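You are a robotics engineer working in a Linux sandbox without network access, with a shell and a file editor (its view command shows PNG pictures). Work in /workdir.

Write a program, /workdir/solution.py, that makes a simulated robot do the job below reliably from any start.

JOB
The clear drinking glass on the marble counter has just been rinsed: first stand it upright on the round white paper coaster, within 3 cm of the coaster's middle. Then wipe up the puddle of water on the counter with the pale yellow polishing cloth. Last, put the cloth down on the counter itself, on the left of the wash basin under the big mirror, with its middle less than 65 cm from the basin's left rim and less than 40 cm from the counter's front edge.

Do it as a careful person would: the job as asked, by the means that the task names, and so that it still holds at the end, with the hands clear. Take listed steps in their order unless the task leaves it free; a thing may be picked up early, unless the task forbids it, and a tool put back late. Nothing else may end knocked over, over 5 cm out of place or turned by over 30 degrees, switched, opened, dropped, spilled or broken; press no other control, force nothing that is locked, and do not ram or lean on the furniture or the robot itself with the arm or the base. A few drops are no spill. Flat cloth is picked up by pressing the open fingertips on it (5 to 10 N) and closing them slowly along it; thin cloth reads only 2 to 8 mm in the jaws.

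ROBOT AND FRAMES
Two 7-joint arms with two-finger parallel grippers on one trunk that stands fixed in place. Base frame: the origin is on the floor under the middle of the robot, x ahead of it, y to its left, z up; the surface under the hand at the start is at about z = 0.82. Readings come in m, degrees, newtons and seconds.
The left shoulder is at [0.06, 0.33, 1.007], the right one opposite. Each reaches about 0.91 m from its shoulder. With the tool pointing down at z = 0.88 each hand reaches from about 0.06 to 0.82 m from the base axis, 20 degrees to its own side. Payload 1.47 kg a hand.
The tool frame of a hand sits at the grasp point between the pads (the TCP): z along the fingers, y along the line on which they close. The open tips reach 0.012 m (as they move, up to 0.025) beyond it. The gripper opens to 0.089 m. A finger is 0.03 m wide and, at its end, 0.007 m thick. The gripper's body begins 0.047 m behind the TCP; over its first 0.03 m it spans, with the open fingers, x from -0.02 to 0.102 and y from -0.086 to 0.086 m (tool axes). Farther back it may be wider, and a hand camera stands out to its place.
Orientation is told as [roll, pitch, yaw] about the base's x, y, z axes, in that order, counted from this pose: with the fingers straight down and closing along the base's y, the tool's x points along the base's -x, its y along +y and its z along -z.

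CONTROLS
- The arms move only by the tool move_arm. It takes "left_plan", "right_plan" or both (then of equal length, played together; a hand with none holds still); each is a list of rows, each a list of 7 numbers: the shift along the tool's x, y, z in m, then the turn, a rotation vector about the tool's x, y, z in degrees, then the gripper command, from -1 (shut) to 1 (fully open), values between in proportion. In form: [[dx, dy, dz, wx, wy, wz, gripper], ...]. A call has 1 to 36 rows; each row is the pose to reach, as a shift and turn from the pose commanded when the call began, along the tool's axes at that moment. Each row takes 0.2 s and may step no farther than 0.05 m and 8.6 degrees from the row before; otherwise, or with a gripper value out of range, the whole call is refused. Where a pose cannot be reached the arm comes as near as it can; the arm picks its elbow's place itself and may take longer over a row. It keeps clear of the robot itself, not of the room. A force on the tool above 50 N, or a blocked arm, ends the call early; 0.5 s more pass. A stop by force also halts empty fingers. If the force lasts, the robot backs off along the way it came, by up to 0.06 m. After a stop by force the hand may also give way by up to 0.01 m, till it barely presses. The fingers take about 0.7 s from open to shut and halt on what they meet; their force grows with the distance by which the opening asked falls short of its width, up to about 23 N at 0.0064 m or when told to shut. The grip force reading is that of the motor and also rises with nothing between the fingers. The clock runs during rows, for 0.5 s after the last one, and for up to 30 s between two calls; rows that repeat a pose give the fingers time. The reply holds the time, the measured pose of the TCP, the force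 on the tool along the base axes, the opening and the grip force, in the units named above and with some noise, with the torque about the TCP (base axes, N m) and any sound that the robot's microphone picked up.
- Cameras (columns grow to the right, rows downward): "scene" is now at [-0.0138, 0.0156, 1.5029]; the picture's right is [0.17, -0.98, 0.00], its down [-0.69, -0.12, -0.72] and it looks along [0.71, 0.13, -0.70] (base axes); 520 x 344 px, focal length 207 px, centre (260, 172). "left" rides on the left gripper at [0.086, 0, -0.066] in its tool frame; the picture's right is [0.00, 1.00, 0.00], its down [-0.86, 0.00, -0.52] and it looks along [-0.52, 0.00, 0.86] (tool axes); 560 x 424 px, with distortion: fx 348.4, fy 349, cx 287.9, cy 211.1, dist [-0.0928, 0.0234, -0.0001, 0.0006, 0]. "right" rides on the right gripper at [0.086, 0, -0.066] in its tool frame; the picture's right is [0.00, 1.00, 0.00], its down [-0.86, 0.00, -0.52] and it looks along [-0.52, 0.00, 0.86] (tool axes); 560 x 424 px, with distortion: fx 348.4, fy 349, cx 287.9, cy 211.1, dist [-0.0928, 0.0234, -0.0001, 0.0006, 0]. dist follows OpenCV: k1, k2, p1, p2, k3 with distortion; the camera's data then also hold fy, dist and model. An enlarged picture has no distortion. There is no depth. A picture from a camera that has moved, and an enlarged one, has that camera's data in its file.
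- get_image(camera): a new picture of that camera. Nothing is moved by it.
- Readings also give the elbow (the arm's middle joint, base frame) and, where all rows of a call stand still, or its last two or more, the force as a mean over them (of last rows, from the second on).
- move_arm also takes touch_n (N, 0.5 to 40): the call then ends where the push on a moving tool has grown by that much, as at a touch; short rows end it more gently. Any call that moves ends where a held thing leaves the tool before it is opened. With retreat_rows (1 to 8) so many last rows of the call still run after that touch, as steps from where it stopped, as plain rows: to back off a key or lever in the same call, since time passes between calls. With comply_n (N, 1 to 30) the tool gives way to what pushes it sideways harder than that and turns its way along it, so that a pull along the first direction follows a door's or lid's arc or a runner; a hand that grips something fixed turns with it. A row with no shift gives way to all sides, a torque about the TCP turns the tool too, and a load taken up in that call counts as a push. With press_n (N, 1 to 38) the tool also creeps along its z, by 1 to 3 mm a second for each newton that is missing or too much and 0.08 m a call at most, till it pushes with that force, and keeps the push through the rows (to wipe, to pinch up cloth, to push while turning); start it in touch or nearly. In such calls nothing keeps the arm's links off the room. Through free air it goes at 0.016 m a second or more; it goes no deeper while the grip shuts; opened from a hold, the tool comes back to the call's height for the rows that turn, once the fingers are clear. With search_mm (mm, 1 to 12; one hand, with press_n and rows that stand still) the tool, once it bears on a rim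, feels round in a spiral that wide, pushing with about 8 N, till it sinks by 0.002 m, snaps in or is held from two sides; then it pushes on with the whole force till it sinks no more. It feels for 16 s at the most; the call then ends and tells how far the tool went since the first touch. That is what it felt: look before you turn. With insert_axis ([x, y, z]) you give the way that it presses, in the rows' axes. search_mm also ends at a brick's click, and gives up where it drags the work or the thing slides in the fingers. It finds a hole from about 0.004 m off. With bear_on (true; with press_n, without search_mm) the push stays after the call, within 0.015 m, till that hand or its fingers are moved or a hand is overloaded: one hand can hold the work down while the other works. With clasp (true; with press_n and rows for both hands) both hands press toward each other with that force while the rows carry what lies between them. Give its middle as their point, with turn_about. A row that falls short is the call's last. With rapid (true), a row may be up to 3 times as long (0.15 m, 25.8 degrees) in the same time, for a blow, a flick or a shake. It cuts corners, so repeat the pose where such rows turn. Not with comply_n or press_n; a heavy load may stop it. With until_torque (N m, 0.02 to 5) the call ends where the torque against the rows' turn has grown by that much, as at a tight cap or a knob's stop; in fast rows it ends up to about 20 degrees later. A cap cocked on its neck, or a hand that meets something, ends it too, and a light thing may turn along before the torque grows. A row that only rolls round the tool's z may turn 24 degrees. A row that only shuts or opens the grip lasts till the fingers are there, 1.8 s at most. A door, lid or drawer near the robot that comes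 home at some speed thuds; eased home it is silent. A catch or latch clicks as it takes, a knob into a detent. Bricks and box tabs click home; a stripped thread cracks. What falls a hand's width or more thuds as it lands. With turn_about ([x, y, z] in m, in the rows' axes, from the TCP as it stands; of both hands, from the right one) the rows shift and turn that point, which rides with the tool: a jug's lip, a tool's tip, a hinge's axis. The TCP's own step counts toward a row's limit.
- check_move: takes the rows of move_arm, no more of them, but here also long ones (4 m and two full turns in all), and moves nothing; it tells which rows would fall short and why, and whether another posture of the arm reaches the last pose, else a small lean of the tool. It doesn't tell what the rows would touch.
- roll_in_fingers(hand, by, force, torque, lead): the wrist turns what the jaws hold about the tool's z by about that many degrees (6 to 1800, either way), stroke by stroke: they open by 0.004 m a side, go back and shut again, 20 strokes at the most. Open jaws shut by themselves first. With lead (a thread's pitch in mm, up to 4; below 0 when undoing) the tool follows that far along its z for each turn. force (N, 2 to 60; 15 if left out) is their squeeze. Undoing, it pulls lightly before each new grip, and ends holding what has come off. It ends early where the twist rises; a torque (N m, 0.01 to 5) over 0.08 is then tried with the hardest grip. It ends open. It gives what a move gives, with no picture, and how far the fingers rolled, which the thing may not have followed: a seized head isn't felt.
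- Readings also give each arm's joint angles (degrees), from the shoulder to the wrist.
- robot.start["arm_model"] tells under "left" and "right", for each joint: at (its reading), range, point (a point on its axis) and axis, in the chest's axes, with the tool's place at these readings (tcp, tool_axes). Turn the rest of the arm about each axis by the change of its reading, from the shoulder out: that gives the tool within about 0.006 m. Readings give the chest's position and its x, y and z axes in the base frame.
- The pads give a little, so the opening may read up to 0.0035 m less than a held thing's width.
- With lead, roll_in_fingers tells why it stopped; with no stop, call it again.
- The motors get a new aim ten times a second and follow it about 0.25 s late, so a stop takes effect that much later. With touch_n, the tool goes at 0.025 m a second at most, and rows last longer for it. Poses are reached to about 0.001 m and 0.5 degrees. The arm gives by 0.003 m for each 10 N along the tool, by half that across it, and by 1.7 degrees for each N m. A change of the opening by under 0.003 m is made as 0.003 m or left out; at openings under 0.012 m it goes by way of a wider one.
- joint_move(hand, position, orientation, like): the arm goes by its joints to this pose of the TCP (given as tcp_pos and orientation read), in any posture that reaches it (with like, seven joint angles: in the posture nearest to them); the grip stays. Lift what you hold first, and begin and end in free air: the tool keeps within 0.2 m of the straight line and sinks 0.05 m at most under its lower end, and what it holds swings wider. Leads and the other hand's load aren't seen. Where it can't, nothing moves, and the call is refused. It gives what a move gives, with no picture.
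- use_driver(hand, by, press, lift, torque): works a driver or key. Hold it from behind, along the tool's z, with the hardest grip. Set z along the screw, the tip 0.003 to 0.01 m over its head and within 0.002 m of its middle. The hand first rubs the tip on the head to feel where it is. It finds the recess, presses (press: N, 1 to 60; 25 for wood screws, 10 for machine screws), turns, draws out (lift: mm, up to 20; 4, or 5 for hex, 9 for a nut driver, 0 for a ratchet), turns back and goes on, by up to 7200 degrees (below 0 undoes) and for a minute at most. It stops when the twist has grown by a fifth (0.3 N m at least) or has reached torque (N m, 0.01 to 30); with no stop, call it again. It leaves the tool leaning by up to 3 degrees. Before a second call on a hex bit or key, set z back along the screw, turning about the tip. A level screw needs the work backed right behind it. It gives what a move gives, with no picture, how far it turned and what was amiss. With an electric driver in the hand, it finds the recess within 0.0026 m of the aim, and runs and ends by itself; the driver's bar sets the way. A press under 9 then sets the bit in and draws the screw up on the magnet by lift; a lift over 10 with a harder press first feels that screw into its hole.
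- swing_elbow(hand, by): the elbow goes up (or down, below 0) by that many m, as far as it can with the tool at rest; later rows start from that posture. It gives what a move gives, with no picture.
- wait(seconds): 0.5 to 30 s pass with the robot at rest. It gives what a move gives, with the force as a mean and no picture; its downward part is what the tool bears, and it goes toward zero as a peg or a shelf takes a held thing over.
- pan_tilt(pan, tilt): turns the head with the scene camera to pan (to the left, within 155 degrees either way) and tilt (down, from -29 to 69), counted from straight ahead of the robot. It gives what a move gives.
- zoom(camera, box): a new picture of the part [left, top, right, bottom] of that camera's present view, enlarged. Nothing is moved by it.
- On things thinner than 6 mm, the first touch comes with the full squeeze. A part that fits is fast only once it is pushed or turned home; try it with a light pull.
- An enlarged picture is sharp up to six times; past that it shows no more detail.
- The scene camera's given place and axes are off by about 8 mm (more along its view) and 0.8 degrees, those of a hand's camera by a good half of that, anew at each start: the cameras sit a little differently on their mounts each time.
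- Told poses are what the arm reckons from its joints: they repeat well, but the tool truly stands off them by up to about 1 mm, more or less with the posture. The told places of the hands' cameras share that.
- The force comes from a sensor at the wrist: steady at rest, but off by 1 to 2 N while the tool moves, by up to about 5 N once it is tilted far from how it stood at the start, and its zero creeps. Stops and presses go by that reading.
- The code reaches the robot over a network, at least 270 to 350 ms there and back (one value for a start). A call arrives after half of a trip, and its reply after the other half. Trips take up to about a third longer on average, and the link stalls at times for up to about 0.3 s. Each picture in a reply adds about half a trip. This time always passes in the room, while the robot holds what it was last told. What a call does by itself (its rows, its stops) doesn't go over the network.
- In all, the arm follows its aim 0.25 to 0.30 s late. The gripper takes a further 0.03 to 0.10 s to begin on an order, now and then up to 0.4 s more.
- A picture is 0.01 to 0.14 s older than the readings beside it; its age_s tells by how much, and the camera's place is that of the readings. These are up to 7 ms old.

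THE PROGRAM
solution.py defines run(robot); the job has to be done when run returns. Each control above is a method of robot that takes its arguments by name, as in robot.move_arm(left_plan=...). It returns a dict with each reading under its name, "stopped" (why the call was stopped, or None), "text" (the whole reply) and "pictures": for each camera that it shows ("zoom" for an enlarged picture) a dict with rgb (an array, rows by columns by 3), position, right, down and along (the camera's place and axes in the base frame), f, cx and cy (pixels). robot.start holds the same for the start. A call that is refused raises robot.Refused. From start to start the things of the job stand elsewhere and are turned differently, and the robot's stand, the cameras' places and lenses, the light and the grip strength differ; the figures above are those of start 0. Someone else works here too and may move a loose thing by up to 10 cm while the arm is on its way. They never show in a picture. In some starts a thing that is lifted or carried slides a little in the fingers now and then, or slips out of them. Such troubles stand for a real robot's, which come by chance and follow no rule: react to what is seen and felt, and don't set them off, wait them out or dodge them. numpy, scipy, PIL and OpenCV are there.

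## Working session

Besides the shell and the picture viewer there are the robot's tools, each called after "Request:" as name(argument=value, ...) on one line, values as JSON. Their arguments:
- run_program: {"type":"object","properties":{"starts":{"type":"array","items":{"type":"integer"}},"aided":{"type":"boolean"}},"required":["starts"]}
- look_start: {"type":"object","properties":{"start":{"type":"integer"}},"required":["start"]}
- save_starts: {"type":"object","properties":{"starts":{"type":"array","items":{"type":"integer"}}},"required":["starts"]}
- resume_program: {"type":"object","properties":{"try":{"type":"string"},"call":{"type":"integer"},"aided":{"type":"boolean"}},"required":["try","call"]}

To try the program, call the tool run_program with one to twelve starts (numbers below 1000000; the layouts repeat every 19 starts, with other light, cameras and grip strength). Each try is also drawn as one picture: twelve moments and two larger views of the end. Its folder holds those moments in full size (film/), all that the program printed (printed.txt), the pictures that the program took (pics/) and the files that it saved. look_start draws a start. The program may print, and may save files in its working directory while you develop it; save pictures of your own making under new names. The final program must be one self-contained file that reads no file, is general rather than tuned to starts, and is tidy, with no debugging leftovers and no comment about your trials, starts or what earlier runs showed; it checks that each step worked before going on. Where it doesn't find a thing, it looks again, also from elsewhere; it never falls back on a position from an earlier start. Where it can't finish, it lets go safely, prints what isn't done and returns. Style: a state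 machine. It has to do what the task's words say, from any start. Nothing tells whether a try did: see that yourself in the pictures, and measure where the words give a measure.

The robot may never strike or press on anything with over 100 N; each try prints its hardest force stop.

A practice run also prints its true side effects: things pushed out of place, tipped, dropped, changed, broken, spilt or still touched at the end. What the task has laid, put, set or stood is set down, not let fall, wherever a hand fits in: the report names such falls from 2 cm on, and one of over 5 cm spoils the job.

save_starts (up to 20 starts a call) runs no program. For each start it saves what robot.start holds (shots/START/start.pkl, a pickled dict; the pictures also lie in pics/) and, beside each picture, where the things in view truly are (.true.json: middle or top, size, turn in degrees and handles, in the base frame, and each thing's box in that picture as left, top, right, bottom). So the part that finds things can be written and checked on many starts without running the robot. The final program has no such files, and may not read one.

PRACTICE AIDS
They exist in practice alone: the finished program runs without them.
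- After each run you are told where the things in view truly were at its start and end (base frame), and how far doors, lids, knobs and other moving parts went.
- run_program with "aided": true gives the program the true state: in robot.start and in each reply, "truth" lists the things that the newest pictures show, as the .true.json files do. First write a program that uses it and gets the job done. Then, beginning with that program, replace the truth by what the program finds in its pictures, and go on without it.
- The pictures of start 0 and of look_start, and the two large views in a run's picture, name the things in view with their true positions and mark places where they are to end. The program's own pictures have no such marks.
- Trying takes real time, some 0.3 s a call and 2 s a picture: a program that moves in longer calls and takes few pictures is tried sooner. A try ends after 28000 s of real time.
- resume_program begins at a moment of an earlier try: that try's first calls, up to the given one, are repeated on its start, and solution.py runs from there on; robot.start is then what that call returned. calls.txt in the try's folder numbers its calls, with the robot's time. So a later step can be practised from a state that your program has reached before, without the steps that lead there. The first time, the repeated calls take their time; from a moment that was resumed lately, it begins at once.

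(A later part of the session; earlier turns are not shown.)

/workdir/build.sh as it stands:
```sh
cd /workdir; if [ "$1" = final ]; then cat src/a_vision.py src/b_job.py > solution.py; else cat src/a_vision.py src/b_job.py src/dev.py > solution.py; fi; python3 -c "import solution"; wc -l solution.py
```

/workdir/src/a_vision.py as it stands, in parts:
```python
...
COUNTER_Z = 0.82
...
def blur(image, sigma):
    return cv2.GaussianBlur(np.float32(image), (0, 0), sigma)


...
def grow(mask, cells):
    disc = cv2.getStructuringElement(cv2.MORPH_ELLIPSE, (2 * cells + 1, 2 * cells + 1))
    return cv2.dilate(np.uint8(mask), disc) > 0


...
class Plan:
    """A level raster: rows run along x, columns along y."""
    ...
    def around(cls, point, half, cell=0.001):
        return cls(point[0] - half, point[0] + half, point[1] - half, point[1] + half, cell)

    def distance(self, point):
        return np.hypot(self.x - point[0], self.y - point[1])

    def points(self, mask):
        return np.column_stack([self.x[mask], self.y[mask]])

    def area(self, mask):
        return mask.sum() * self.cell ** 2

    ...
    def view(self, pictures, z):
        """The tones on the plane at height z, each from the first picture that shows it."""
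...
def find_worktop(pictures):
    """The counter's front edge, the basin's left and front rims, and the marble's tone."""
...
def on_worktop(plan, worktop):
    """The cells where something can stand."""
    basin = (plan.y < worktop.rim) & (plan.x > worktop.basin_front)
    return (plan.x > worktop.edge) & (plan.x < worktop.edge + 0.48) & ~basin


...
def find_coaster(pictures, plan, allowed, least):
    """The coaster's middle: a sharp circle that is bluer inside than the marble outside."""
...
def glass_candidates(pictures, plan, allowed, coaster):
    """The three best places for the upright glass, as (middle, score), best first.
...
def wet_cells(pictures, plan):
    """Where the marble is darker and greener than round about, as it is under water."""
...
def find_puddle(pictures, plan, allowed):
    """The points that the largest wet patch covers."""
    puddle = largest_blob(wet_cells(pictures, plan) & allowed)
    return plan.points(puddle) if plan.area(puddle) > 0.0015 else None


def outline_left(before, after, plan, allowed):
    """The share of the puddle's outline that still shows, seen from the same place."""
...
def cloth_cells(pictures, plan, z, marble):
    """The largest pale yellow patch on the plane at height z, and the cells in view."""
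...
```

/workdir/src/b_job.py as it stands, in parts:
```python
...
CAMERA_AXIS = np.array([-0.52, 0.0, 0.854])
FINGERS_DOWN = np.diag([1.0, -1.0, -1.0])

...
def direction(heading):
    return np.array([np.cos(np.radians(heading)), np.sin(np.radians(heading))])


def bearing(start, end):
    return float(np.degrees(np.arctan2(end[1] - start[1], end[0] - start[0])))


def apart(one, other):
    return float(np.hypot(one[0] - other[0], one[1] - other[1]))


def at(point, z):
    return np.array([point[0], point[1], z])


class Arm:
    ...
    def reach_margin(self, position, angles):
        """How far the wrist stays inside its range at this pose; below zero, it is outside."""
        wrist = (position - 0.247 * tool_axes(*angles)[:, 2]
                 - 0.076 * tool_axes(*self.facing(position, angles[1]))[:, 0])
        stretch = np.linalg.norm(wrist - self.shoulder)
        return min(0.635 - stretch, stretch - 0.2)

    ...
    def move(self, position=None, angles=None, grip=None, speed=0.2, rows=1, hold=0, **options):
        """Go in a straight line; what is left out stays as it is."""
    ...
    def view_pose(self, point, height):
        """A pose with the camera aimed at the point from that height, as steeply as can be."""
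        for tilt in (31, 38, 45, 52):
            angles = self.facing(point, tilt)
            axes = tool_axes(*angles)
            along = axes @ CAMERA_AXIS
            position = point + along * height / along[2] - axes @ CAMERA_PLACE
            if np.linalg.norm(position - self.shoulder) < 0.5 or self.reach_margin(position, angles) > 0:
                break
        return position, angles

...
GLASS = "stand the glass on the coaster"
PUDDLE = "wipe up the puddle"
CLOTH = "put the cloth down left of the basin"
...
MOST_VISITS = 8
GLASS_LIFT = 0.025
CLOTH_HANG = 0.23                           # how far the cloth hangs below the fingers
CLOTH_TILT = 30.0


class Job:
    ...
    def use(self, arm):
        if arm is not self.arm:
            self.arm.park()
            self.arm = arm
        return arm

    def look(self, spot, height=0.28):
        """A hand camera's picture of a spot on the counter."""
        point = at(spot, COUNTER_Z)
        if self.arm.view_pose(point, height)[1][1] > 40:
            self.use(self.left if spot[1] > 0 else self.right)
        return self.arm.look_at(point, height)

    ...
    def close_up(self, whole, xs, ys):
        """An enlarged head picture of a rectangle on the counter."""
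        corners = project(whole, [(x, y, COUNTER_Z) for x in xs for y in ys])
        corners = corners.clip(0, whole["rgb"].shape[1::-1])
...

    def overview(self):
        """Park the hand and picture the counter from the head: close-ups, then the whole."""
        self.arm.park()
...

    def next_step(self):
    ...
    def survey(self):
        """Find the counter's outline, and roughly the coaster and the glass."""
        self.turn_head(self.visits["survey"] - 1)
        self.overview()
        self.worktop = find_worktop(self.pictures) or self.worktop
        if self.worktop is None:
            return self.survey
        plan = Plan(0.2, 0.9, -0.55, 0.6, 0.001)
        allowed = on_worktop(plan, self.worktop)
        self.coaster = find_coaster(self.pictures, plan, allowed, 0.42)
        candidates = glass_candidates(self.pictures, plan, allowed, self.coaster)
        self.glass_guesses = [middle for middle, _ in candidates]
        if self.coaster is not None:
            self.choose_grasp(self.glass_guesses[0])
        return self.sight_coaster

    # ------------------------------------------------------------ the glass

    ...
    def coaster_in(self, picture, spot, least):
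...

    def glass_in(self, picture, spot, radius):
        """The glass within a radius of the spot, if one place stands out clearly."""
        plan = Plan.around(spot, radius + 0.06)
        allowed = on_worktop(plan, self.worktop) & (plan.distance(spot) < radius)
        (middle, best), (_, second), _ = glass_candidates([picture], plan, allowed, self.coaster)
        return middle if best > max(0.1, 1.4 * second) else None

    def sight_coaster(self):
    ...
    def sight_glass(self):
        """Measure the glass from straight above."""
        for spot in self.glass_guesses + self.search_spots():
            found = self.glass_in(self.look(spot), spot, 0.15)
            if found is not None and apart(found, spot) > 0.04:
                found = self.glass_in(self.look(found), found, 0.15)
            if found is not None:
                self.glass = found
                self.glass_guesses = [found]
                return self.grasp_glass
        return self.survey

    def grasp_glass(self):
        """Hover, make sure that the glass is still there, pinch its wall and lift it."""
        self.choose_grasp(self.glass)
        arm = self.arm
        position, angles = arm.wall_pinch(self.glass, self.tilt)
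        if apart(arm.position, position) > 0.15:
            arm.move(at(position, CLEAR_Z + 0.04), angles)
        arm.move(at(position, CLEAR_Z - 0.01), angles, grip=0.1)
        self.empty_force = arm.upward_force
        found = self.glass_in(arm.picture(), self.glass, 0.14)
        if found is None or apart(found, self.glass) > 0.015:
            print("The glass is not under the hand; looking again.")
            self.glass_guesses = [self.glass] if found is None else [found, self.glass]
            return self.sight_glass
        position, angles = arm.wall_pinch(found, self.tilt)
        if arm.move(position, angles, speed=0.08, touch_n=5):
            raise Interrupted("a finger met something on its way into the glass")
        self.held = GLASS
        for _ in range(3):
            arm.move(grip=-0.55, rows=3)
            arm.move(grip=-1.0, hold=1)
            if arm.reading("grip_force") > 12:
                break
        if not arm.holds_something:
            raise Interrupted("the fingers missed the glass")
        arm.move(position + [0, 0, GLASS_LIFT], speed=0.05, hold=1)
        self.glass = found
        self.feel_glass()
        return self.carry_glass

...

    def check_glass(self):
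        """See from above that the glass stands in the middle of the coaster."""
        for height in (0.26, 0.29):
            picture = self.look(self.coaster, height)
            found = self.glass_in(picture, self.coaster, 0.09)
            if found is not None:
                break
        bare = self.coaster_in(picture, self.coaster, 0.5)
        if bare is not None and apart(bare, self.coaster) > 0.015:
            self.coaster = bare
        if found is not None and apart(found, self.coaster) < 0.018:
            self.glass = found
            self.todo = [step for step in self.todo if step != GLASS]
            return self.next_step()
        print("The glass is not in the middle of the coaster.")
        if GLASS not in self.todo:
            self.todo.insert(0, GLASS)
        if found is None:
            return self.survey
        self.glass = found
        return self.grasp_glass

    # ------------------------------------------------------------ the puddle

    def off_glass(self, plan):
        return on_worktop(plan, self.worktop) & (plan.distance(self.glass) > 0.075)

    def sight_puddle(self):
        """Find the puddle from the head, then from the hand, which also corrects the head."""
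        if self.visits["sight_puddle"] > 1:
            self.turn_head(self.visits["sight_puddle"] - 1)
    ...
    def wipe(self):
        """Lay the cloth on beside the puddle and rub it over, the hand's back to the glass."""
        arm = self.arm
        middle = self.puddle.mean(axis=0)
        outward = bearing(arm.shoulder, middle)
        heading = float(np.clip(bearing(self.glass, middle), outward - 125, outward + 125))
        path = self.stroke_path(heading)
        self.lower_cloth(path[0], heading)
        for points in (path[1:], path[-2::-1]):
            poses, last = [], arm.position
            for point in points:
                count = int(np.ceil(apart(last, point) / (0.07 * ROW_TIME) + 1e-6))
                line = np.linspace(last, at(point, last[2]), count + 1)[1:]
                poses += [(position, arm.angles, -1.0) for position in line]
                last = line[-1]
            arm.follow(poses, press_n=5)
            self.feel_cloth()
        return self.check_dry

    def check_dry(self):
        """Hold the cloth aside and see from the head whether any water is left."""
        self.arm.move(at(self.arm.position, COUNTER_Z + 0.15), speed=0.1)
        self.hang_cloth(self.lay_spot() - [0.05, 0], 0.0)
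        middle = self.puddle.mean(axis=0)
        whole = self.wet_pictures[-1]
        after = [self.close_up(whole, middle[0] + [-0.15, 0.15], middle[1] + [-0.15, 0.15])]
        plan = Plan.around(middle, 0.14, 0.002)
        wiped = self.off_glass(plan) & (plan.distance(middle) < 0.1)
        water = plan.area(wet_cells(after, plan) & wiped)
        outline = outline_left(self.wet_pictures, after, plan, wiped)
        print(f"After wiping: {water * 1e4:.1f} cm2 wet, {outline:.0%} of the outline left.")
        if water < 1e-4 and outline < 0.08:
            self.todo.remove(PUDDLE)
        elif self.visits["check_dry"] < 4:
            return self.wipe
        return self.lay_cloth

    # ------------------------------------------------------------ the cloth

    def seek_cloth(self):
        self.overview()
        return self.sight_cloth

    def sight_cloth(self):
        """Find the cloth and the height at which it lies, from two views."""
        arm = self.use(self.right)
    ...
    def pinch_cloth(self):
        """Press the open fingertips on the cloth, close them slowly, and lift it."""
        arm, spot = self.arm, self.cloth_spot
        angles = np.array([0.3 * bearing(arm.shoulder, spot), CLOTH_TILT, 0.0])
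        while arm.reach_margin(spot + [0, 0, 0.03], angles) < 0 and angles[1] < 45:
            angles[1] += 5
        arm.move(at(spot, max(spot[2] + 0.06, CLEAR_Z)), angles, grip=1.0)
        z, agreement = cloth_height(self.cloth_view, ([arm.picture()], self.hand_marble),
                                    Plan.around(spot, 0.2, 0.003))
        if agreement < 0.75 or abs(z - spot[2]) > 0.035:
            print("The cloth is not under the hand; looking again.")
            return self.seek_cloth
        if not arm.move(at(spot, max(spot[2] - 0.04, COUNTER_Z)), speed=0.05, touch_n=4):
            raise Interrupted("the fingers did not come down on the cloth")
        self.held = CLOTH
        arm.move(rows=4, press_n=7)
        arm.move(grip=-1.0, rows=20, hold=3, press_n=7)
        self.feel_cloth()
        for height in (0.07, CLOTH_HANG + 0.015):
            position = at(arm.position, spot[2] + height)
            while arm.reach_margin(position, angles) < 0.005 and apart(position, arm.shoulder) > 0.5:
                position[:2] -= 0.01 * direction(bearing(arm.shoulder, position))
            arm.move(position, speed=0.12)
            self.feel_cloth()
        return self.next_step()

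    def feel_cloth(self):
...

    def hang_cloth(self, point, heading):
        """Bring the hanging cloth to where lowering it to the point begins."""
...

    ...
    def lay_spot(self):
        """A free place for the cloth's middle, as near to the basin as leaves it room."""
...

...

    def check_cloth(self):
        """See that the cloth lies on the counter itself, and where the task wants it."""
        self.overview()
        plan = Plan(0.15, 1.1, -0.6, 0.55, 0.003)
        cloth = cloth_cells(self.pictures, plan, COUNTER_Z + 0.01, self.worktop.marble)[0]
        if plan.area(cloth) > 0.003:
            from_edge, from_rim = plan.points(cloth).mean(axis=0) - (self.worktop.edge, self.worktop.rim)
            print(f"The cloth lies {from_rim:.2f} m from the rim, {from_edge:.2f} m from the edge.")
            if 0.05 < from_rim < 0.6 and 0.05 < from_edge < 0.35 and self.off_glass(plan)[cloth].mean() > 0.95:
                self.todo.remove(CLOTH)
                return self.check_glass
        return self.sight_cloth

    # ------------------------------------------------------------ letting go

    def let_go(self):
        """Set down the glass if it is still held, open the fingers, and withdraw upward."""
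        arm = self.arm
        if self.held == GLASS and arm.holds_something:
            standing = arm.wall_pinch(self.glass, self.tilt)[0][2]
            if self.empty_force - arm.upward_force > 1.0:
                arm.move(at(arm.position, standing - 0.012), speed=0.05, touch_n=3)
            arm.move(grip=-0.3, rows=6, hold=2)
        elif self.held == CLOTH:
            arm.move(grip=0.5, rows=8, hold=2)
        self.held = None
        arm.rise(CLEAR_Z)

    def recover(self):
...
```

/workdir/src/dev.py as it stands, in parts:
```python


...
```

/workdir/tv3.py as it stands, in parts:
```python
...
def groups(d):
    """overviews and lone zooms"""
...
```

```bash
cd /workdir && python3 - <<'E'
s=open('src/b_job.py').read()
def rep(a,b):
    global s
    assert s.count(a)==1,(s.count(a),a)
    s=s.replace(a,b)
rep("""        if self.arm.view_pose(point, height)[1][1] > 40:
            self.use(self.left if spot[1] > 0 else self.right)
""","""        if self.arm.view_pose(point, height)[1][1] > VIEW_TILTS[0]:
            self.use(self.left if spot[1] > 0 else self.right)
""")
rep("for tilt in (31, 38, 45, 52):","for tilt in VIEW_TILTS:")
rep("FINGERS_DOWN = np.diag","VIEW_TILTS = (31, 38, 45, 52)               # at the first, the hand camera looks straight down\nFINGERS_DOWN = np.diag")
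rep("""        self.glass_guesses = [middle for middle, _ in candidates]
        if self.coaster is not None:
""","""        self.glass_guesses = [middle for middle, _ in candidates]
        if self.glass is not None and self.head_sees_glass_placed(self.glass):
            self.todo.remove(GLASS)
            return self.next_step()
        if self.coaster is not None:
""")
rep("""    def glass_in(self, picture, spot, radius):
        \"\"\"The glass within a radius of the spot, if one place stands out clearly.\"\"\"
        plan = Plan.around(spot, radius + 0.06)
        allowed = on_worktop(plan, self.worktop) & (plan.distance(spot) < radius)
        (middle, best), (_, second), _ = glass_candidates([picture], plan, allowed, self.coaster)
        return middle if best > max(0.1, 1.4 * second) else None
""","""    def glass_in(self, pictures, spot, radius, coaster):
        \"\"\"The glass within a radius of the spot, if one place stands out clearly.\"\"\"
        plan = Plan.around(spot, radius + 0.06)
        allowed = on_worktop(plan, self.worktop) & (plan.distance(spot) < radius)
        (middle, best), (_, second), _ = glass_candidates(pictures, plan, allowed, coaster)
        return middle if best > max(0.1, 1.35 * second) else None

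    def head_sees_glass_placed(self, spot):
        \"\"\"Whether the last overview shows the glass in the middle of the coaster, at the spot.\"\"\"
        plan = Plan.around(spot, 0.12)
        coaster = find_coaster(self.pictures, plan, plan.distance(spot) < 0.05, 0.3)
        glass = None if coaster is None else self.glass_in(self.pictures, coaster, 0.08, coaster)
        return glass is not None and apart(glass, coaster) < CENTRED
""")
rep("""            found = self.glass_in(self.look(spot), spot, 0.15)
            if found is not None and apart(found, spot) > 0.04:
                found = self.glass_in(self.look(found), found, 0.15)
""","""            found = self.glass_in([self.look(spot)], spot, 0.15, self.coaster)
            if found is not None and apart(found, spot) > 0.04:
                found = self.glass_in([self.look(found)], found, 0.15, self.coaster)
""")
rep("""        found = self.glass_in(arm.picture(), self.glass, 0.14)
""","""        bare_coaster = self.coaster if apart(self.glass, self.coaster) > 0.06 else None
        found = self.glass_in([arm.picture()], self.glass, 0.14, bare_coaster)
""")
a=s.index("    def check_glass(self):"); b=s.index("    # ------------------------------------------------------------ the puddle")
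s=s[:a]+'''    def check_glass(self):
        """See from above that the glass stands in the middle of the coaster."""
        picture = self.look(self.coaster, 0.26)
        found = self.glass_in([picture], self.coaster, 0.09, self.coaster)
        bare = self.coaster_in(picture, self.coaster, 0.5)
        if found is None or (bare is not None and apart(bare, self.coaster) > 0.025):
            print("The hand camera does not show the glass on the coaster; looking again.")
            return self.survey
        self.glass = found
        if apart(found, self.coaster) > CENTRED:
            print("The glass stands off the coaster's middle.")
            return self.grasp_glass
        self.todo.remove(GLASS)
        return self.next_step()

'''+s[b:]
rep("GLASS_LIFT = 0.025\n","GLASS_LIFT = 0.025\nCENTRED = 0.018                             # the glass's greatest offset that is let stand\n")
rep("for points in (path[1:], path[-2::-1]):","for points in (path[1:], path[-2::-1]) * 2:")
a=s.index("    def check_dry(self):"); b=s.index("    # ------------------------------------------------------------ the cloth")
s=s[:a]+'''    def wiped_area(self):
        middle = self.puddle.mean(axis=0)
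        plan = Plan.around(middle, 0.14, 0.002)
        return plan, self.off_glass(plan) & (plan.distance(middle) < 0.09)

    def check_dry(self):
        """Hold the cloth aside and see from the head that the puddle's outline is gone."""
        self.arm.move(at(self.arm.position, COUNTER_Z + 0.15), speed=0.1)
        self.hang_cloth(self.lay_spot() - CLOTH_TRAIL, 0.0)
        x, y = self.puddle.mean(axis=0)
        after = self.close_up(self.wet_pictures[-1], (x - 0.15, x + 0.15), (y - 0.15, y + 0.15))
        left = outline_left(self.wet_pictures, [after], *self.wiped_area())
        print(f"After wiping, {max(left, 0):.0%} of the puddle's outline shows.")
        if left < 0.06:
            self.todo.remove(PUDDLE)
        return self.next_step()

'''+s[b:]
rep("CLOTH_TILT = 30.0\n","CLOTH_TRAIL = np.array([0.05, 0.0])         # from the fingers to the middle of the laid cloth\nCLOTH_TILT = 30.0\n")
s=s.replace("self.lay_spot() - [0.05, 0]","self.lay_spot() - CLOTH_TRAIL")
rep("""        arm.move(grip=-1.0, rows=20, hold=3, press_n=7)
        self.feel_cloth()
        for height in (0.07, CLOTH_HANG + 0.015):
            position = at(arm.position, spot[2] + height)
            while arm.reach_margin(position, angles) < 0.005 and apart(position, arm.shoulder) > 0.5:
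                position[:2] -= 0.01 * direction(bearing(arm.shoulder, position))
            arm.move(position, speed=0.12)
            self.feel_cloth()
""","""        arm.move(grip=-0.65, rows=17, press_n=7)
        arm.move(grip=-1.0, hold=1)
        self.feel_cloth()
        lifted = arm.position + [0, 0, CLOTH_HANG - 0.01]
        while arm.reach_margin(lifted, angles) < 0.005 and apart(lifted, arm.shoulder) > 0.5:
            lifted[:2] -= 0.01 * direction(bearing(arm.shoulder, lifted))
        arm.move(lifted, speed=0.1)
        self.feel_cloth()
""")
a=s.index("    def check_cloth(self):"); b=s.index("    # ------------------------------------------------------------ letting go")
s=s[:a]+'''    def check_cloth(self):
        """See that the cloth lies on the counter itself, and where the task wants it."""
        self.overview()
        plan = Plan(0.15, 1.1, -0.6, 0.55, 0.003)
        cloth = cloth_cells(self.pictures, plan, COUNTER_Z + 0.01, self.worktop.marble)[0]
        if plan.area(cloth) < 0.003:
            return self.sight_cloth
        from_edge, from_rim = plan.points(cloth).mean(axis=0) - (self.worktop.edge, self.worktop.rim)
        print(f"The cloth lies {from_rim:.2f} m from the rim and {from_edge:.2f} m from the edge.")
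        if not (0.05 < from_rim < 0.6 and 0.05 < from_edge < 0.35
                and self.off_glass(plan)[cloth].mean() > 0.95):
            return self.sight_cloth
        self.todo.remove(CLOTH)
        return self.review

    def review(self):
        """With the hands and their shadows gone, see that the first two steps still hold."""
        plan, wiped = self.wiped_area()
        cloth = cloth_cells(self.pictures, plan, COUNTER_Z, self.worktop.marble)[0]
        if plan.area(wet_cells(self.pictures, plan) & wiped & ~grow(cloth, 18)) > 2e-4:
            print("There is still water on the counter.")
            self.todo = [PUDDLE, CLOTH]
        if not self.head_sees_glass_placed(self.glass):
            self.todo.insert(0, GLASS)
            return self.check_glass
        return self.next_step()

'''+s[b:]
open('src/b_job.py','w').write(s)
E
sh build.sh
```

```text
948 solution.py
```

Request:
run_program(starts=[19,20,21,22,23,25,26,27,29,30,31,35])

```text
start 19: the program ran to its end; ended at 163 s after 74 calls; force stops 0; side effects: none; picture: runs/011_start19/film.png
truly, at the start (base frame, m): drinking glass middle [0.649, -0.193, 0.864], turned -151.0 degrees; right coaster top [0.589, 0.187, 0.82], turned -131.0 degrees; polishing cloth middle [0.821, -0.108, 0.919], its own corners [[0.912, -0.001, 0.921], [0.914, -0.216, 0.921], [0.909, -0.221, 0.918], [0.949, 0.021, 0.918]], 54% lying open; wash counter top [0.51, 0.03, 0.82], turned -90.0 degrees; paper coaster middle [0.589, 0.187, 0.82], turned -151.0 degrees
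truly, at the end (base frame, m): drinking glass middle [0.596, 0.192, 0.864], turned -109.0 degrees; right coaster top [0.589, 0.187, 0.82], turned -131.0 degrees; polishing cloth middle [0.481, -0.13, 0.835], its own corners [[0.569, -0.102, 0.829], [0.542, -0.171, 0.822], [0.541, -0.161, 0.825], [0.551, -0.066, 0.822]], 29% lying open; wash counter top [0.51, 0.03, 0.82], turned -90.0 degrees
truly, parts that move: top supply drawer slides from 0 (shut) to 360 (open) mm: 0 at the start, 0 to 0 on the way, 0 at the end; bamboo box drawer slides from 0 (shut) to 150 (open) mm: 0 at the start, 0 to 0 on the way, 0 at the end; mirror light button slides from 0 (shut) to 4 (open) mm: -0 at the start, -0 to -0 on the way, -0 at the end; middle supply drawer slides from 0 (shut) to 360 (open) mm: 0 at the start, 0 to 0 on the way, 0 at the end
After wiping, 0% of the puddle's outline shows.
The cloth lies 0.19 m from the rim and 0.18 m from the edge.
All done.

start 20: the program ran to its end; ended at 156 s after 75 calls; force stops 0; side effects: none; picture: runs/011_start20/film.png
truly, at the start (base frame, m): drinking glass middle [0.409, -0.205, 0.864], turned 83.0 degrees; right coaster top [0.643, 0.266, 0.82], turned -43.0 degrees; polishing cloth middle [0.771, -0.108, 0.919], its own corners [[0.862, -0.001, 0.921], [0.864, -0.215, 0.921], [0.859, -0.22, 0.918], [0.899, 0.022, 0.918]], 54% lying open; wash counter top [0.46, 0.03, 0.82], turned -90.0 degrees; paper coaster middle [0.643, 0.266, 0.82], turned -64.0 degrees
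truly, at the end (base frame, m): drinking glass middle [0.644, 0.268, 0.864], turned 132.0 degrees; right coaster top [0.643, 0.266, 0.82], turned -43.0 degrees; polishing cloth middle [0.431, -0.184, 0.835], its own corners [[0.509, -0.123, 0.825], [0.486, -0.169, 0.822], [0.474, -0.152, 0.822], [0.533, -0.107, 0.822]], 23% lying open; wash counter top [0.46, 0.03, 0.82], turned -90.0 degrees; hair dryer middle [0.686, 0.745, 0.857], turned -90.0 degrees
truly, parts that move: mirror light button slides from 0 (shut) to 4 (open) mm: -0 at the start, -0 to -0 on the way, -0 at the end; bamboo box drawer slides from 0 (shut) to 150 (open) mm: 0 at the start, 0 to 0 on the way, 0 at the end; top supply drawer slides from 0 (shut) to 360 (open) mm: 0 at the start, 0 to 0 on the way, 0 at the end
After wiping, 2% of the puddle's outline shows.
The cloth lies 0.14 m from the rim and 0.18 m from the edge.
All done.

start 21: the program ran to its end; ended at 145 s after 74 calls; force stops 0; side effects: none; picture: runs/011_start21/film.png
truly, at the start (base frame, m): drinking glass middle [0.632, -0.153, 0.864], turned -15.0 degrees; right coaster top [0.646, 0.399, 0.82], turned -177.0 degrees; polishing cloth middle [0.871, -0.058, 0.919], its own corners [[0.962, 0.049, 0.921], [0.964, -0.165, 0.921], [0.959, -0.17, 0.918], [0.999, 0.072, 0.918]], 54% lying open; wash counter top [0.56, 0.08, 0.82], turned -90.0 degrees; paper coaster middle [0.646, 0.399, 0.82], turned 162.0 degrees
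truly, at the end (base frame, m): drinking glass middle [0.652, 0.398, 0.864], turned 37.0 degrees; right coaster top [0.646, 0.399, 0.82], turned -177.0 degrees; polishing cloth middle [0.513, -0.08, 0.834], its own corners [[0.603, -0.055, 0.824], [0.573, -0.125, 0.822], [0.565, -0.108, 0.824], [0.643, -0.09, 0.822]], 30% lying open; wash counter top [0.56, 0.08, 0.82], turned -90.0 degrees
truly, parts that move: top supply drawer slides from 0 (shut) to 360 (open) mm: 0 at the start, 0 to 0 on the way, 0 at the end; bamboo box drawer slides from 0 (shut) to 150 (open) mm: 0 at the start, 0 to 0 on the way, 0 at the end; mirror light button slides from 0 (shut) to 4 (open) mm: -0 at the start, -0 to -0 on the way, -0 at the end; middle supply drawer slides from 0 (shut) to 360 (open) mm: 0 at the start, 0 to 0 on the way, 0 at the end
After wiping, 1% of the puddle's outline shows.
The cloth lies 0.19 m from the rim and 0.17 m from the edge.
All done.

start 22: the program ran to its end; ended at 159 s after 72 calls; force stops 0; side effects: none; picture: runs/011_start22/film.png
truly, at the start (base frame, m): drinking glass middle [0.544, -0.218, 0.864], turned -150.0 degrees; right coaster top [0.404, 0.305, 0.82], turned -103.0 degrees; polishing cloth middle [0.821, -0.058, 0.919], its own corners [[0.912, 0.049, 0.921], [0.914, -0.166, 0.921], [0.909, -0.171, 0.918], [0.949, 0.071, 0.918]], 54% lying open; wash counter top [0.51, 0.08, 0.82], turned -90.0 degrees; paper coaster middle [0.404, 0.305, 0.82], turned -124.0 degrees
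truly, at the end (base frame, m): drinking glass middle [0.406, 0.309, 0.864], turned -98.0 degrees; right coaster top [0.404, 0.305, 0.82], turned -103.0 degrees; polishing cloth middle [0.46, -0.099, 0.834], its own corners [[0.536, -0.055, 0.825], [0.514, -0.129, 0.822], [0.518, -0.109, 0.824], [0.567, -0.031, 0.822]], 33% lying open; wash counter top [0.51, 0.08, 0.82], turned -90.0 degrees
truly, parts that move: top supply drawer slides from 0 (shut) to 360 (open) mm: 0 at the start, 0 to 0 on the way, 0 at the end; bamboo box drawer slides from 0 (shut) to 150 (open) mm: 0 at the start, 0 to 0 on the way, 0 at the end; wash basin stopper turns from 0 (shut) to 90 (open) degrees: 90 at the start, 90 to 90 on the way, 90 at the end; mirror light button slides from 0 (shut) to 4 (open) mm: -0 at the start, -0 to -0 on the way, -0 at the end; middle supply drawer slides from 0 (shut) to 360 (open) mm: 0 at the start, 0 to 0 on the way, 0 at the end
After wiping, 1% of the puddle's outline shows.
The cloth lies 0.18 m from the rim and 0.18 m from the edge.
All done.

start 23: the program ran to its end; ended at 166 s after 74 calls; force stops 0; side effects: none; picture: runs/011_start23/film.png
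truly, at the start (base frame, m): drinking glass middle [0.516, -0.131, 0.864], turned 16.0 degrees; right coaster top [0.459, 0.213, 0.82], turned 99.0 degrees; polishing cloth middle [0.771, -0.158, 0.919], its own corners [[0.862, -0.051, 0.921], [0.864, -0.266, 0.921], [0.859, -0.271, 0.918], [0.899, -0.029, 0.918]], 54% lying open; wash counter top [0.46, -0.02, 0.82], turned -90.0 degrees; paper coaster middle [0.459, 0.213, 0.82], turned 78.0 degrees
truly, at the end (base frame, m): drinking glass middle [0.457, 0.211, 0.864], turned 38.0 degrees; right coaster top [0.459, 0.213, 0.82], turned 99.0 degrees; polishing cloth middle [0.43, -0.205, 0.833], its own corners [[0.51, -0.159, 0.825], [0.494, -0.232, 0.823], [0.493, -0.225, 0.826], [0.492, -0.13, 0.822]], 32% lying open; wash counter top [0.46, -0.02, 0.82], turned -90.0 degrees; hair dryer middle [0.686, 0.695, 0.857], turned -90.0 degrees
truly, parts that move: top supply drawer slides from 0 (shut) to 360 (open) mm: 0 at the start, 0 to 0 on the way, 0 at the end; bamboo box drawer slides from 0 (shut) to 150 (open) mm: 0 at the start, 0 to 0 on the way, 0 at the end; mirror light button slides from 0 (shut) to 4 (open) mm: -0 at the start, -0 to -0 on the way, -0 at the end; middle supply drawer slides from 0 (shut) to 360 (open) mm: 0 at the start, 0 to 0 on the way, 0 at the end
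The glass is not under the hand; looking again.
After wiping, 0% of the puddle's outline shows.
The cloth lies 0.17 m from the rim and 0.18 m from the edge.
All done.

start 25: the program ran to its end; ended at 160 s after 73 calls; force stops 0; side effects: none; picture: runs/011_start25/film.png
truly, at the start (base frame, m): drinking glass middle [0.636, -0.163, 0.864], turned 96.0 degrees; right coaster top [0.682, 0.164, 0.82], turned 170.0 degrees; polishing cloth middle [0.821, -0.108, 0.919], its own corners [[0.912, -0.001, 0.921], [0.914, -0.215, 0.921], [0.909, -0.22, 0.918], [0.949, 0.022, 0.918]], 54% lying open; wash counter top [0.51, 0.03, 0.82], turned -90.0 degrees; paper coaster middle [0.682, 0.164, 0.82], turned 149.0 degrees; top supply drawer middle [0.514, 0.09, 0.643], slid to 0.0 (shut 0.0, open 0.36)
truly, at the end (base frame, m): drinking glass middle [0.687, 0.164, 0.864], turned 129.0 degrees; right coaster top [0.682, 0.164, 0.82], turned 170.0 degrees; polishing cloth middle [0.477, -0.112, 0.836], its own corners [[0.559, -0.086, 0.822], [0.518, -0.191, 0.825], [0.515, -0.185, 0.822], [0.547, -0.096, 0.821]], 22% lying open; wash counter top [0.51, 0.03, 0.82], turned -90.0 degrees
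truly, parts that move: top supply drawer slides from 0 (shut) to 360 (open) mm: 0 at the start, 0 to 0 on the way, 0 at the end; bamboo box drawer slides from 0 (shut) to 150 (open) mm: 0 at the start, 0 to 0 on the way, 0 at the end; mirror light button slides from 0 (shut) to 4 (open) mm: -0 at the start, -0 to -0 on the way, -0 at the end
After wiping, 4% of the puddle's outline shows.
The cloth lies 0.21 m from the rim and 0.19 m from the edge.
All done.

start 26: the program ran to its end; ended at 204 s after 99 calls; force stops 0; side effects: none; picture: runs/011_start26/film.png
truly, at the start (base frame, m): drinking glass middle [0.571, -0.223, 0.864], turned 51.0 degrees; right coaster top [0.641, 0.157, 0.82], turned -152.0 degrees; polishing cloth middle [0.871, -0.108, 0.919], its own corners [[0.962, -0.001, 0.921], [0.964, -0.215, 0.921], [0.959, -0.22, 0.918], [0.999, 0.022, 0.918]], 54% lying open; wash counter top [0.56, 0.03, 0.82], turned -90.0 degrees; paper coaster middle [0.641, 0.157, 0.82], turned -173.0 degrees
truly, at the end (base frame, m): drinking glass middle [0.65, 0.163, 0.864], turned 106.0 degrees; right coaster top [0.642, 0.157, 0.82], turned -151.0 degrees; polishing cloth middle [0.521, -0.184, 0.835], its own corners [[0.596, -0.115, 0.827], [0.588, -0.183, 0.822], [0.579, -0.163, 0.822], [0.615, -0.095, 0.822]], 24% lying open; wash counter top [0.56, 0.03, 0.82], turned -90.0 degrees
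truly, parts that move: bamboo box drawer slides from 0 (shut) to 150 (open) mm: 0 at the start, 0 to 0 on the way, 0 at the end; top supply drawer slides from 0 (shut) to 360 (open) mm: 0 at the start, 0 to 0 on the way, 0 at the end; mirror light button slides from 0 (shut) to 4 (open) mm: -0 at the start, -0 to -0 on the way, -0 at the end; middle supply drawer slides from 0 (shut) to 360 (open) mm: 0 at the start, 0 to 0 on the way, 0 at the end
The hand camera does not show the glass on the coaster; looking again.
After wiping, 2% of the puddle's outline shows.
The cloth lies 0.14 m from the rim and 0.19 m from the edge.
The glass stands off the coaster's middle.
All done.

start 27: the program ran to its end; ended at 145 s after 70 calls; force stops 0; side effects: none; picture: runs/011_start27/film.png
truly, at the start (base frame, m): drinking glass middle [0.591, -0.1, 0.864], turned 10.0 degrees; right coaster top [0.57, 0.147, 0.82], turned -47.0 degrees; polishing cloth middle [0.771, -0.108, 0.919], its own corners [[0.862, -0.001, 0.921], [0.864, -0.216, 0.921], [0.859, -0.221, 0.918], [0.899, 0.021, 0.918]], 54% lying open; wash counter top [0.46, 0.03, 0.82], turned -90.0 degrees; paper coaster middle [0.57, 0.147, 0.82], turned -67.0 degrees; bamboo box drawer middle [0.752, -0.096, 0.853], slid to 0.0 (shut 0.0, open 0.15); spent reed middle [0.7, 0.548, 0.917], turned -90.0 degrees; bamboo box middle [0.789, -0.096, 0.868], turned -90.0 degrees
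truly, at the end (base frame, m): drinking glass middle [0.571, 0.147, 0.864], turned 33.0 degrees; right coaster top [0.57, 0.147, 0.82], turned -47.0 degrees; polishing cloth middle [0.441, -0.107, 0.835], its own corners [[0.527, -0.06, 0.829], [0.499, -0.141, 0.822], [0.487, -0.145, 0.822], [0.513, -0.035, 0.822]], 22% lying open; wash counter top [0.46, 0.03, 0.82], turned -90.0 degrees; hair dryer middle [0.686, 0.745, 0.857], turned -90.0 degrees
truly, parts that move: bamboo box drawer slides from 0 (shut) to 150 (open) mm: 0 at the start, 0 to 0 on the way, 0 at the end; top supply drawer slides from 0 (shut) to 360 (open) mm: 0 at the start, 0 to 0 on the way, 0 at the end; mirror light button slides from 0 (shut) to 4 (open) mm: -0 at the start, -0 to -0 on the way, -0 at the end; middle supply drawer slides from 0 (shut) to 360 (open) mm: 0 at the start, 0 to 0 on the way, 0 at the end
After wiping, 2% of the puddle's outline shows.
The cloth lies 0.21 m from the rim and 0.19 m from the edge.
All done.

start 29: the program ran to its end; ended at 149 s after 69 calls; force stops 0; side effects: none; picture: runs/011_start29/film.png
truly, at the start (base frame, m): drinking glass middle [0.696, -0.071, 0.864], turned 56.0 degrees; right coaster top [0.668, 0.082, 0.82], turned 149.0 degrees; polishing cloth middle [0.871, -0.158, 0.919], its own corners [[0.962, -0.051, 0.921], [0.964, -0.266, 0.921], [0.959, -0.271, 0.918], [0.999, -0.029, 0.918]], 54% lying open; wash counter top [0.56, -0.02, 0.82], turned -90.0 degrees; paper coaster middle [0.668, 0.082, 0.82], turned 128.0 degrees; top supply drawer middle [0.564, 0.04, 0.643], slid to 0.0 (shut 0.0, open 0.36)
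truly, at the end (base frame, m): drinking glass middle [0.665, 0.088, 0.864], turned 69.0 degrees; right coaster top [0.668, 0.082, 0.82], turned 149.0 degrees; polishing cloth middle [0.52, -0.198, 0.835], its own corners [[0.591, -0.152, 0.824], [0.585, -0.234, 0.822], [0.581, -0.217, 0.827], [0.593, -0.134, 0.822]], 30% lying open; wash counter top [0.56, -0.02, 0.82], turned -90.0 degrees
truly, parts that move: top supply drawer slides from 0 (shut) to 360 (open) mm: 0 at the start, 0 to 0 on the way, 0 at the end; bamboo box drawer slides from 0 (shut) to 150 (open) mm: 0 at the start, 0 to 0 on the way, 0 at the end; middle supply drawer slides from 0 (shut) to 360 (open) mm: 0 at the start, 0 to 0 on the way, 0 at the end
After wiping, 2% of the puddle's outline shows.
The cloth lies 0.18 m from the rim and 0.18 m from the edge.
All done.

start 30: the program ran to its end; ended at 146 s after 70 calls; force stops 0; side effects: none; picture: runs/011_start30/film.png
truly, at the start (base frame, m): drinking glass middle [0.636, 0.018, 0.864], turned -87.0 degrees; right coaster top [0.509, 0.301, 0.82], turned -23.0 degrees; polishing cloth middle [0.871, -0.158, 0.919], its own corners [[0.962, -0.051, 0.921], [0.964, -0.266, 0.921], [0.959, -0.271, 0.918], [0.999, -0.029, 0.918]], 54% lying open; wash counter top [0.56, -0.02, 0.82], turned -90.0 degrees; paper coaster middle [0.509, 0.301, 0.82], turned -44.0 degrees
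truly, at the end (base frame, m): drinking glass middle [0.509, 0.306, 0.864], turned -64.0 degrees; right coaster top [0.509, 0.301, 0.82], turned -23.0 degrees; polishing cloth middle [0.517, -0.197, 0.834], its own corners [[0.597, -0.161, 0.822], [0.581, -0.228, 0.822], [0.577, -0.216, 0.823], [0.634, -0.219, 0.822]], 29% lying open; wash counter top [0.56, -0.02, 0.82], turned -90.0 degrees
truly, parts that move: top supply drawer slides from 0 (shut) to 360 (open) mm: 0 at the start, 0 to 0 on the way, 0 at the end; bamboo box drawer slides from 0 (shut) to 150 (open) mm: 0 at the start, 0 to 0 on the way, 0 at the end; middle supply drawer slides from 0 (shut) to 360 (open) mm: 0 at the start, 0 to 0 on the way, 0 at the end
After wiping, 1% of the puddle's outline shows.
The cloth lies 0.17 m from the rim and 0.18 m from the edge.
All done.

start 31: the program ran to its end; ended at 165 s after 76 calls; force stops 0; side effects: none; picture: runs/011_start31/film.png
truly, at the start (base frame, m): drinking glass middle [0.478, -0.045, 0.864], turned -104.0 degrees; right coaster top [0.622, 0.179, 0.82], turned -161.0 degrees; polishing cloth middle [0.771, -0.058, 0.919], its own corners [[0.862, 0.049, 0.921], [0.864, -0.166, 0.921], [0.859, -0.171, 0.918], [0.899, 0.071, 0.918]], 54% lying open; wash counter top [0.46, 0.08, 0.82], turned -90.0 degrees; paper coaster middle [0.622, 0.179, 0.82], turned 178.0 degrees
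truly, at the end (base frame, m): drinking glass middle [0.623, 0.179, 0.864], turned -80.0 degrees; right coaster top [0.622, 0.179, 0.82], turned -161.0 degrees; polishing cloth middle [0.417, -0.09, 0.834], its own corners [[0.49, -0.02, 0.822], [0.48, -0.134, 0.823], [0.473, -0.123, 0.826], [0.515, -0.057, 0.822]], 31% lying open; wash counter top [0.46, 0.08, 0.82], turned -90.0 degrees
truly, parts that move: bamboo box drawer slides from 0 (shut) to 150 (open) mm: 0 at the start, 0 to 0 on the way, 0 at the end; mirror light button slides from 0 (shut) to 4 (open) mm: -0 at the start, -0 to -0 on the way, -0 at the end; top supply drawer slides from 0 (shut) to 360 (open) mm: 0 at the start, 0 to 0 on the way, 0 at the end; middle supply drawer slides from 0 (shut) to 360 (open) mm: 0 at the start, 0 to 0 on the way, 0 at the end
The glass is not under the hand; looking again.
After wiping, 3% of the puddle's outline shows.
The cloth lies 0.18 m from the rim and 0.16 m from the edge.
All done.

start 35: the program ran to its end; ended at 151 s after 72 calls; force stops 0; side effects: none; picture: runs/011_start35/film.png
truly, at the start (base frame, m): drinking glass middle [0.484, -0.196, 0.864], turned -73.0 degrees; right coaster top [0.71, 0.301, 0.82], turned -66.0 degrees; polishing cloth middle [0.821, -0.158, 0.919], its own corners [[0.912, -0.051, 0.921], [0.914, -0.265, 0.921], [0.909, -0.27, 0.918], [0.949, -0.028, 0.918]], 54% lying open; wash counter top [0.51, -0.02, 0.82], turned -90.0 degrees
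truly, at the end (base frame, m): drinking glass middle [0.711, 0.305, 0.864], turned -26.0 degrees; right coaster top [0.71, 0.301, 0.82], turned -66.0 degrees; polishing cloth middle [0.458, -0.188, 0.833], its own corners [[0.537, -0.147, 0.822], [0.521, -0.211, 0.822], [0.515, -0.203, 0.822], [0.569, -0.162, 0.823]], 31% lying open; wash counter top [0.51, -0.02, 0.82], turned -90.0 degrees
truly, parts that move: hair dryer switch slides from 0 (shut) to 16 (open) mm: -0 at the start, -0 to -0 on the way, -0 at the end; mirror light button slides from 0 (shut) to 4 (open) mm: -0 at the start, -0 to -0 on the way, -0 at the end; bamboo box drawer slides from 0 (shut) to 150 (open) mm: 0 at the start, 0 to 0 on the way, 0 at the end; top supply drawer slides from 0 (shut) to 360 (open) mm: 0 at the start, 0 to 0 on the way, 0 at the end; middle supply drawer slides from 0 (shut) to 360 (open) mm: 0 at the start, 0 to 0 on the way, 0 at the end
After wiping, 0% of the puddle's outline shows.
The cloth lies 0.18 m from the rim and 0.17 m from the edge.
All done.
```

```bash
cd /workdir; cat > dry.py <<'E'
from tv3 import *
tiles=[]
for d in sys.argv[1:]:
    ov,lone=groups(d); W=find_worktop(ov[0]); pl=Plan(0.2,0.9,-0.55,0.6,0.002)
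    P=find_puddle(ov[0],pl,on_worktop(pl,W)&(pl.y<W.rim+0.4)); f=Plan.around(P.mean(0),0.13,0.001)
    t,s=f.view(ov[-1],0.82); t=blur(t-np.median(t[s],0),0.8)
    im=cv2.cvtColor(np.clip(150+t[...,0]*600,0,255).astype(np.uint8),cv2.COLOR_GRAY2BGR)[::-1,::-1][:260,:260].copy()
    cv2.putText(im,d.split('start')[1],(3,14),0,0.5,(0,0,255)); tiles.append(im)
while len(tiles)%6: tiles.append(tiles[0]*0)
cv2.imwrite('tmp/dry.png',np.vstack([np.hstack(tiles[i:i+6]) for i in range(0,len(tiles),6)]))
E
python3 dry.py runs/011_*; grep -v "^   " runs/011_start26/trace.txt | cut -c1-70; ls runs/011_start26/pics | grep -E "(left|right).png" | tr '\n' ' '; grep -h -A4 "^pinch_cloth" runs/011_*/trace.txt | grep -c . ; for d in runs/011_*; do grep -A6 "^pinch_cloth" $d/trace.txt | tail -1 | grep -o "op [0-9. ]*"; done | tr '\n' ' '
```

```text
unfold glass None coaster None cloth None
survey glass None coaster None cloth None
sight_coaster glass None coaster [0.643 0.146] cloth None
sight_glass glass None coaster [0.635 0.162] cloth None
grasp_glass glass [ 0.564 -0.226] coaster [0.635 0.162] cloth None
carry_glass glass [ 0.569 -0.22 ] coaster [0.635 0.162] cloth None
set_glass glass [0.635 0.162] coaster [0.636 0.161] cloth None
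check_glass glass [0.635 0.162] coaster [0.636 0.161] cloth None
survey glass [0.635 0.162] coaster [0.636 0.161] cloth None
sight_puddle glass [0.635 0.162] coaster [0.645 0.145] cloth None
sight_cloth glass [0.635 0.162] coaster [0.645 0.145] cloth None
pinch_cloth glass [0.635 0.162] coaster [0.645 0.145] cloth [ 0.813 -0
wipe glass [0.635 0.162] coaster [0.645 0.145] cloth [ 0.813 -0.101  0
check_dry glass [0.635 0.162] coaster [0.645 0.145] cloth [ 0.813 -0.1
lay_cloth glass [0.635 0.162] coaster [0.645 0.145] cloth [ 0.813 -0.1
check_cloth glass [0.635 0.162] coaster [0.645 0.145] cloth [ 0.813 -0
review glass [0.635 0.162] coaster [0.645 0.145] cloth [ 0.813 -0.101 
check_glass glass [0.635 0.162] coaster [0.645 0.145] cloth [ 0.813 -0
grasp_glass glass [0.636 0.172] coaster [0.645 0.145] cloth [ 0.813 -0
carry_glass glass [0.648 0.167] coaster [0.645 0.145] cloth [ 0.813 -0
carry_glass glass [0.645 0.145] coaster [0.647 0.162] cloth [ 0.813 -0
set_glass glass [0.647 0.162] coaster [0.647 0.162] cloth [ 0.813 -0.1
check_glass glass [0.647 0.162] coaster [0.647 0.162] cloth [ 0.813 -0
000_left.png 000_right.png 013_right.png 015_right.png 018_right.png 029_right.png 036_right.png 056_right.png 058_right.png 061_right.png 101_right.png 106_left.png 113_left.png 115_left.png 121_left.png 71
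op 0.0076 19.1  op 0.0076 26.2  op 0.0075 25.2  op 0.0077 22.6  op 0.0081 10.2  op 0.008 11.6  op 0.0082 9.8  op 0.0082 20.6  op 0.0084 23.2  op 0.0084 20.5  op 0.0076 23.3  op 0.0077 18.9  
```

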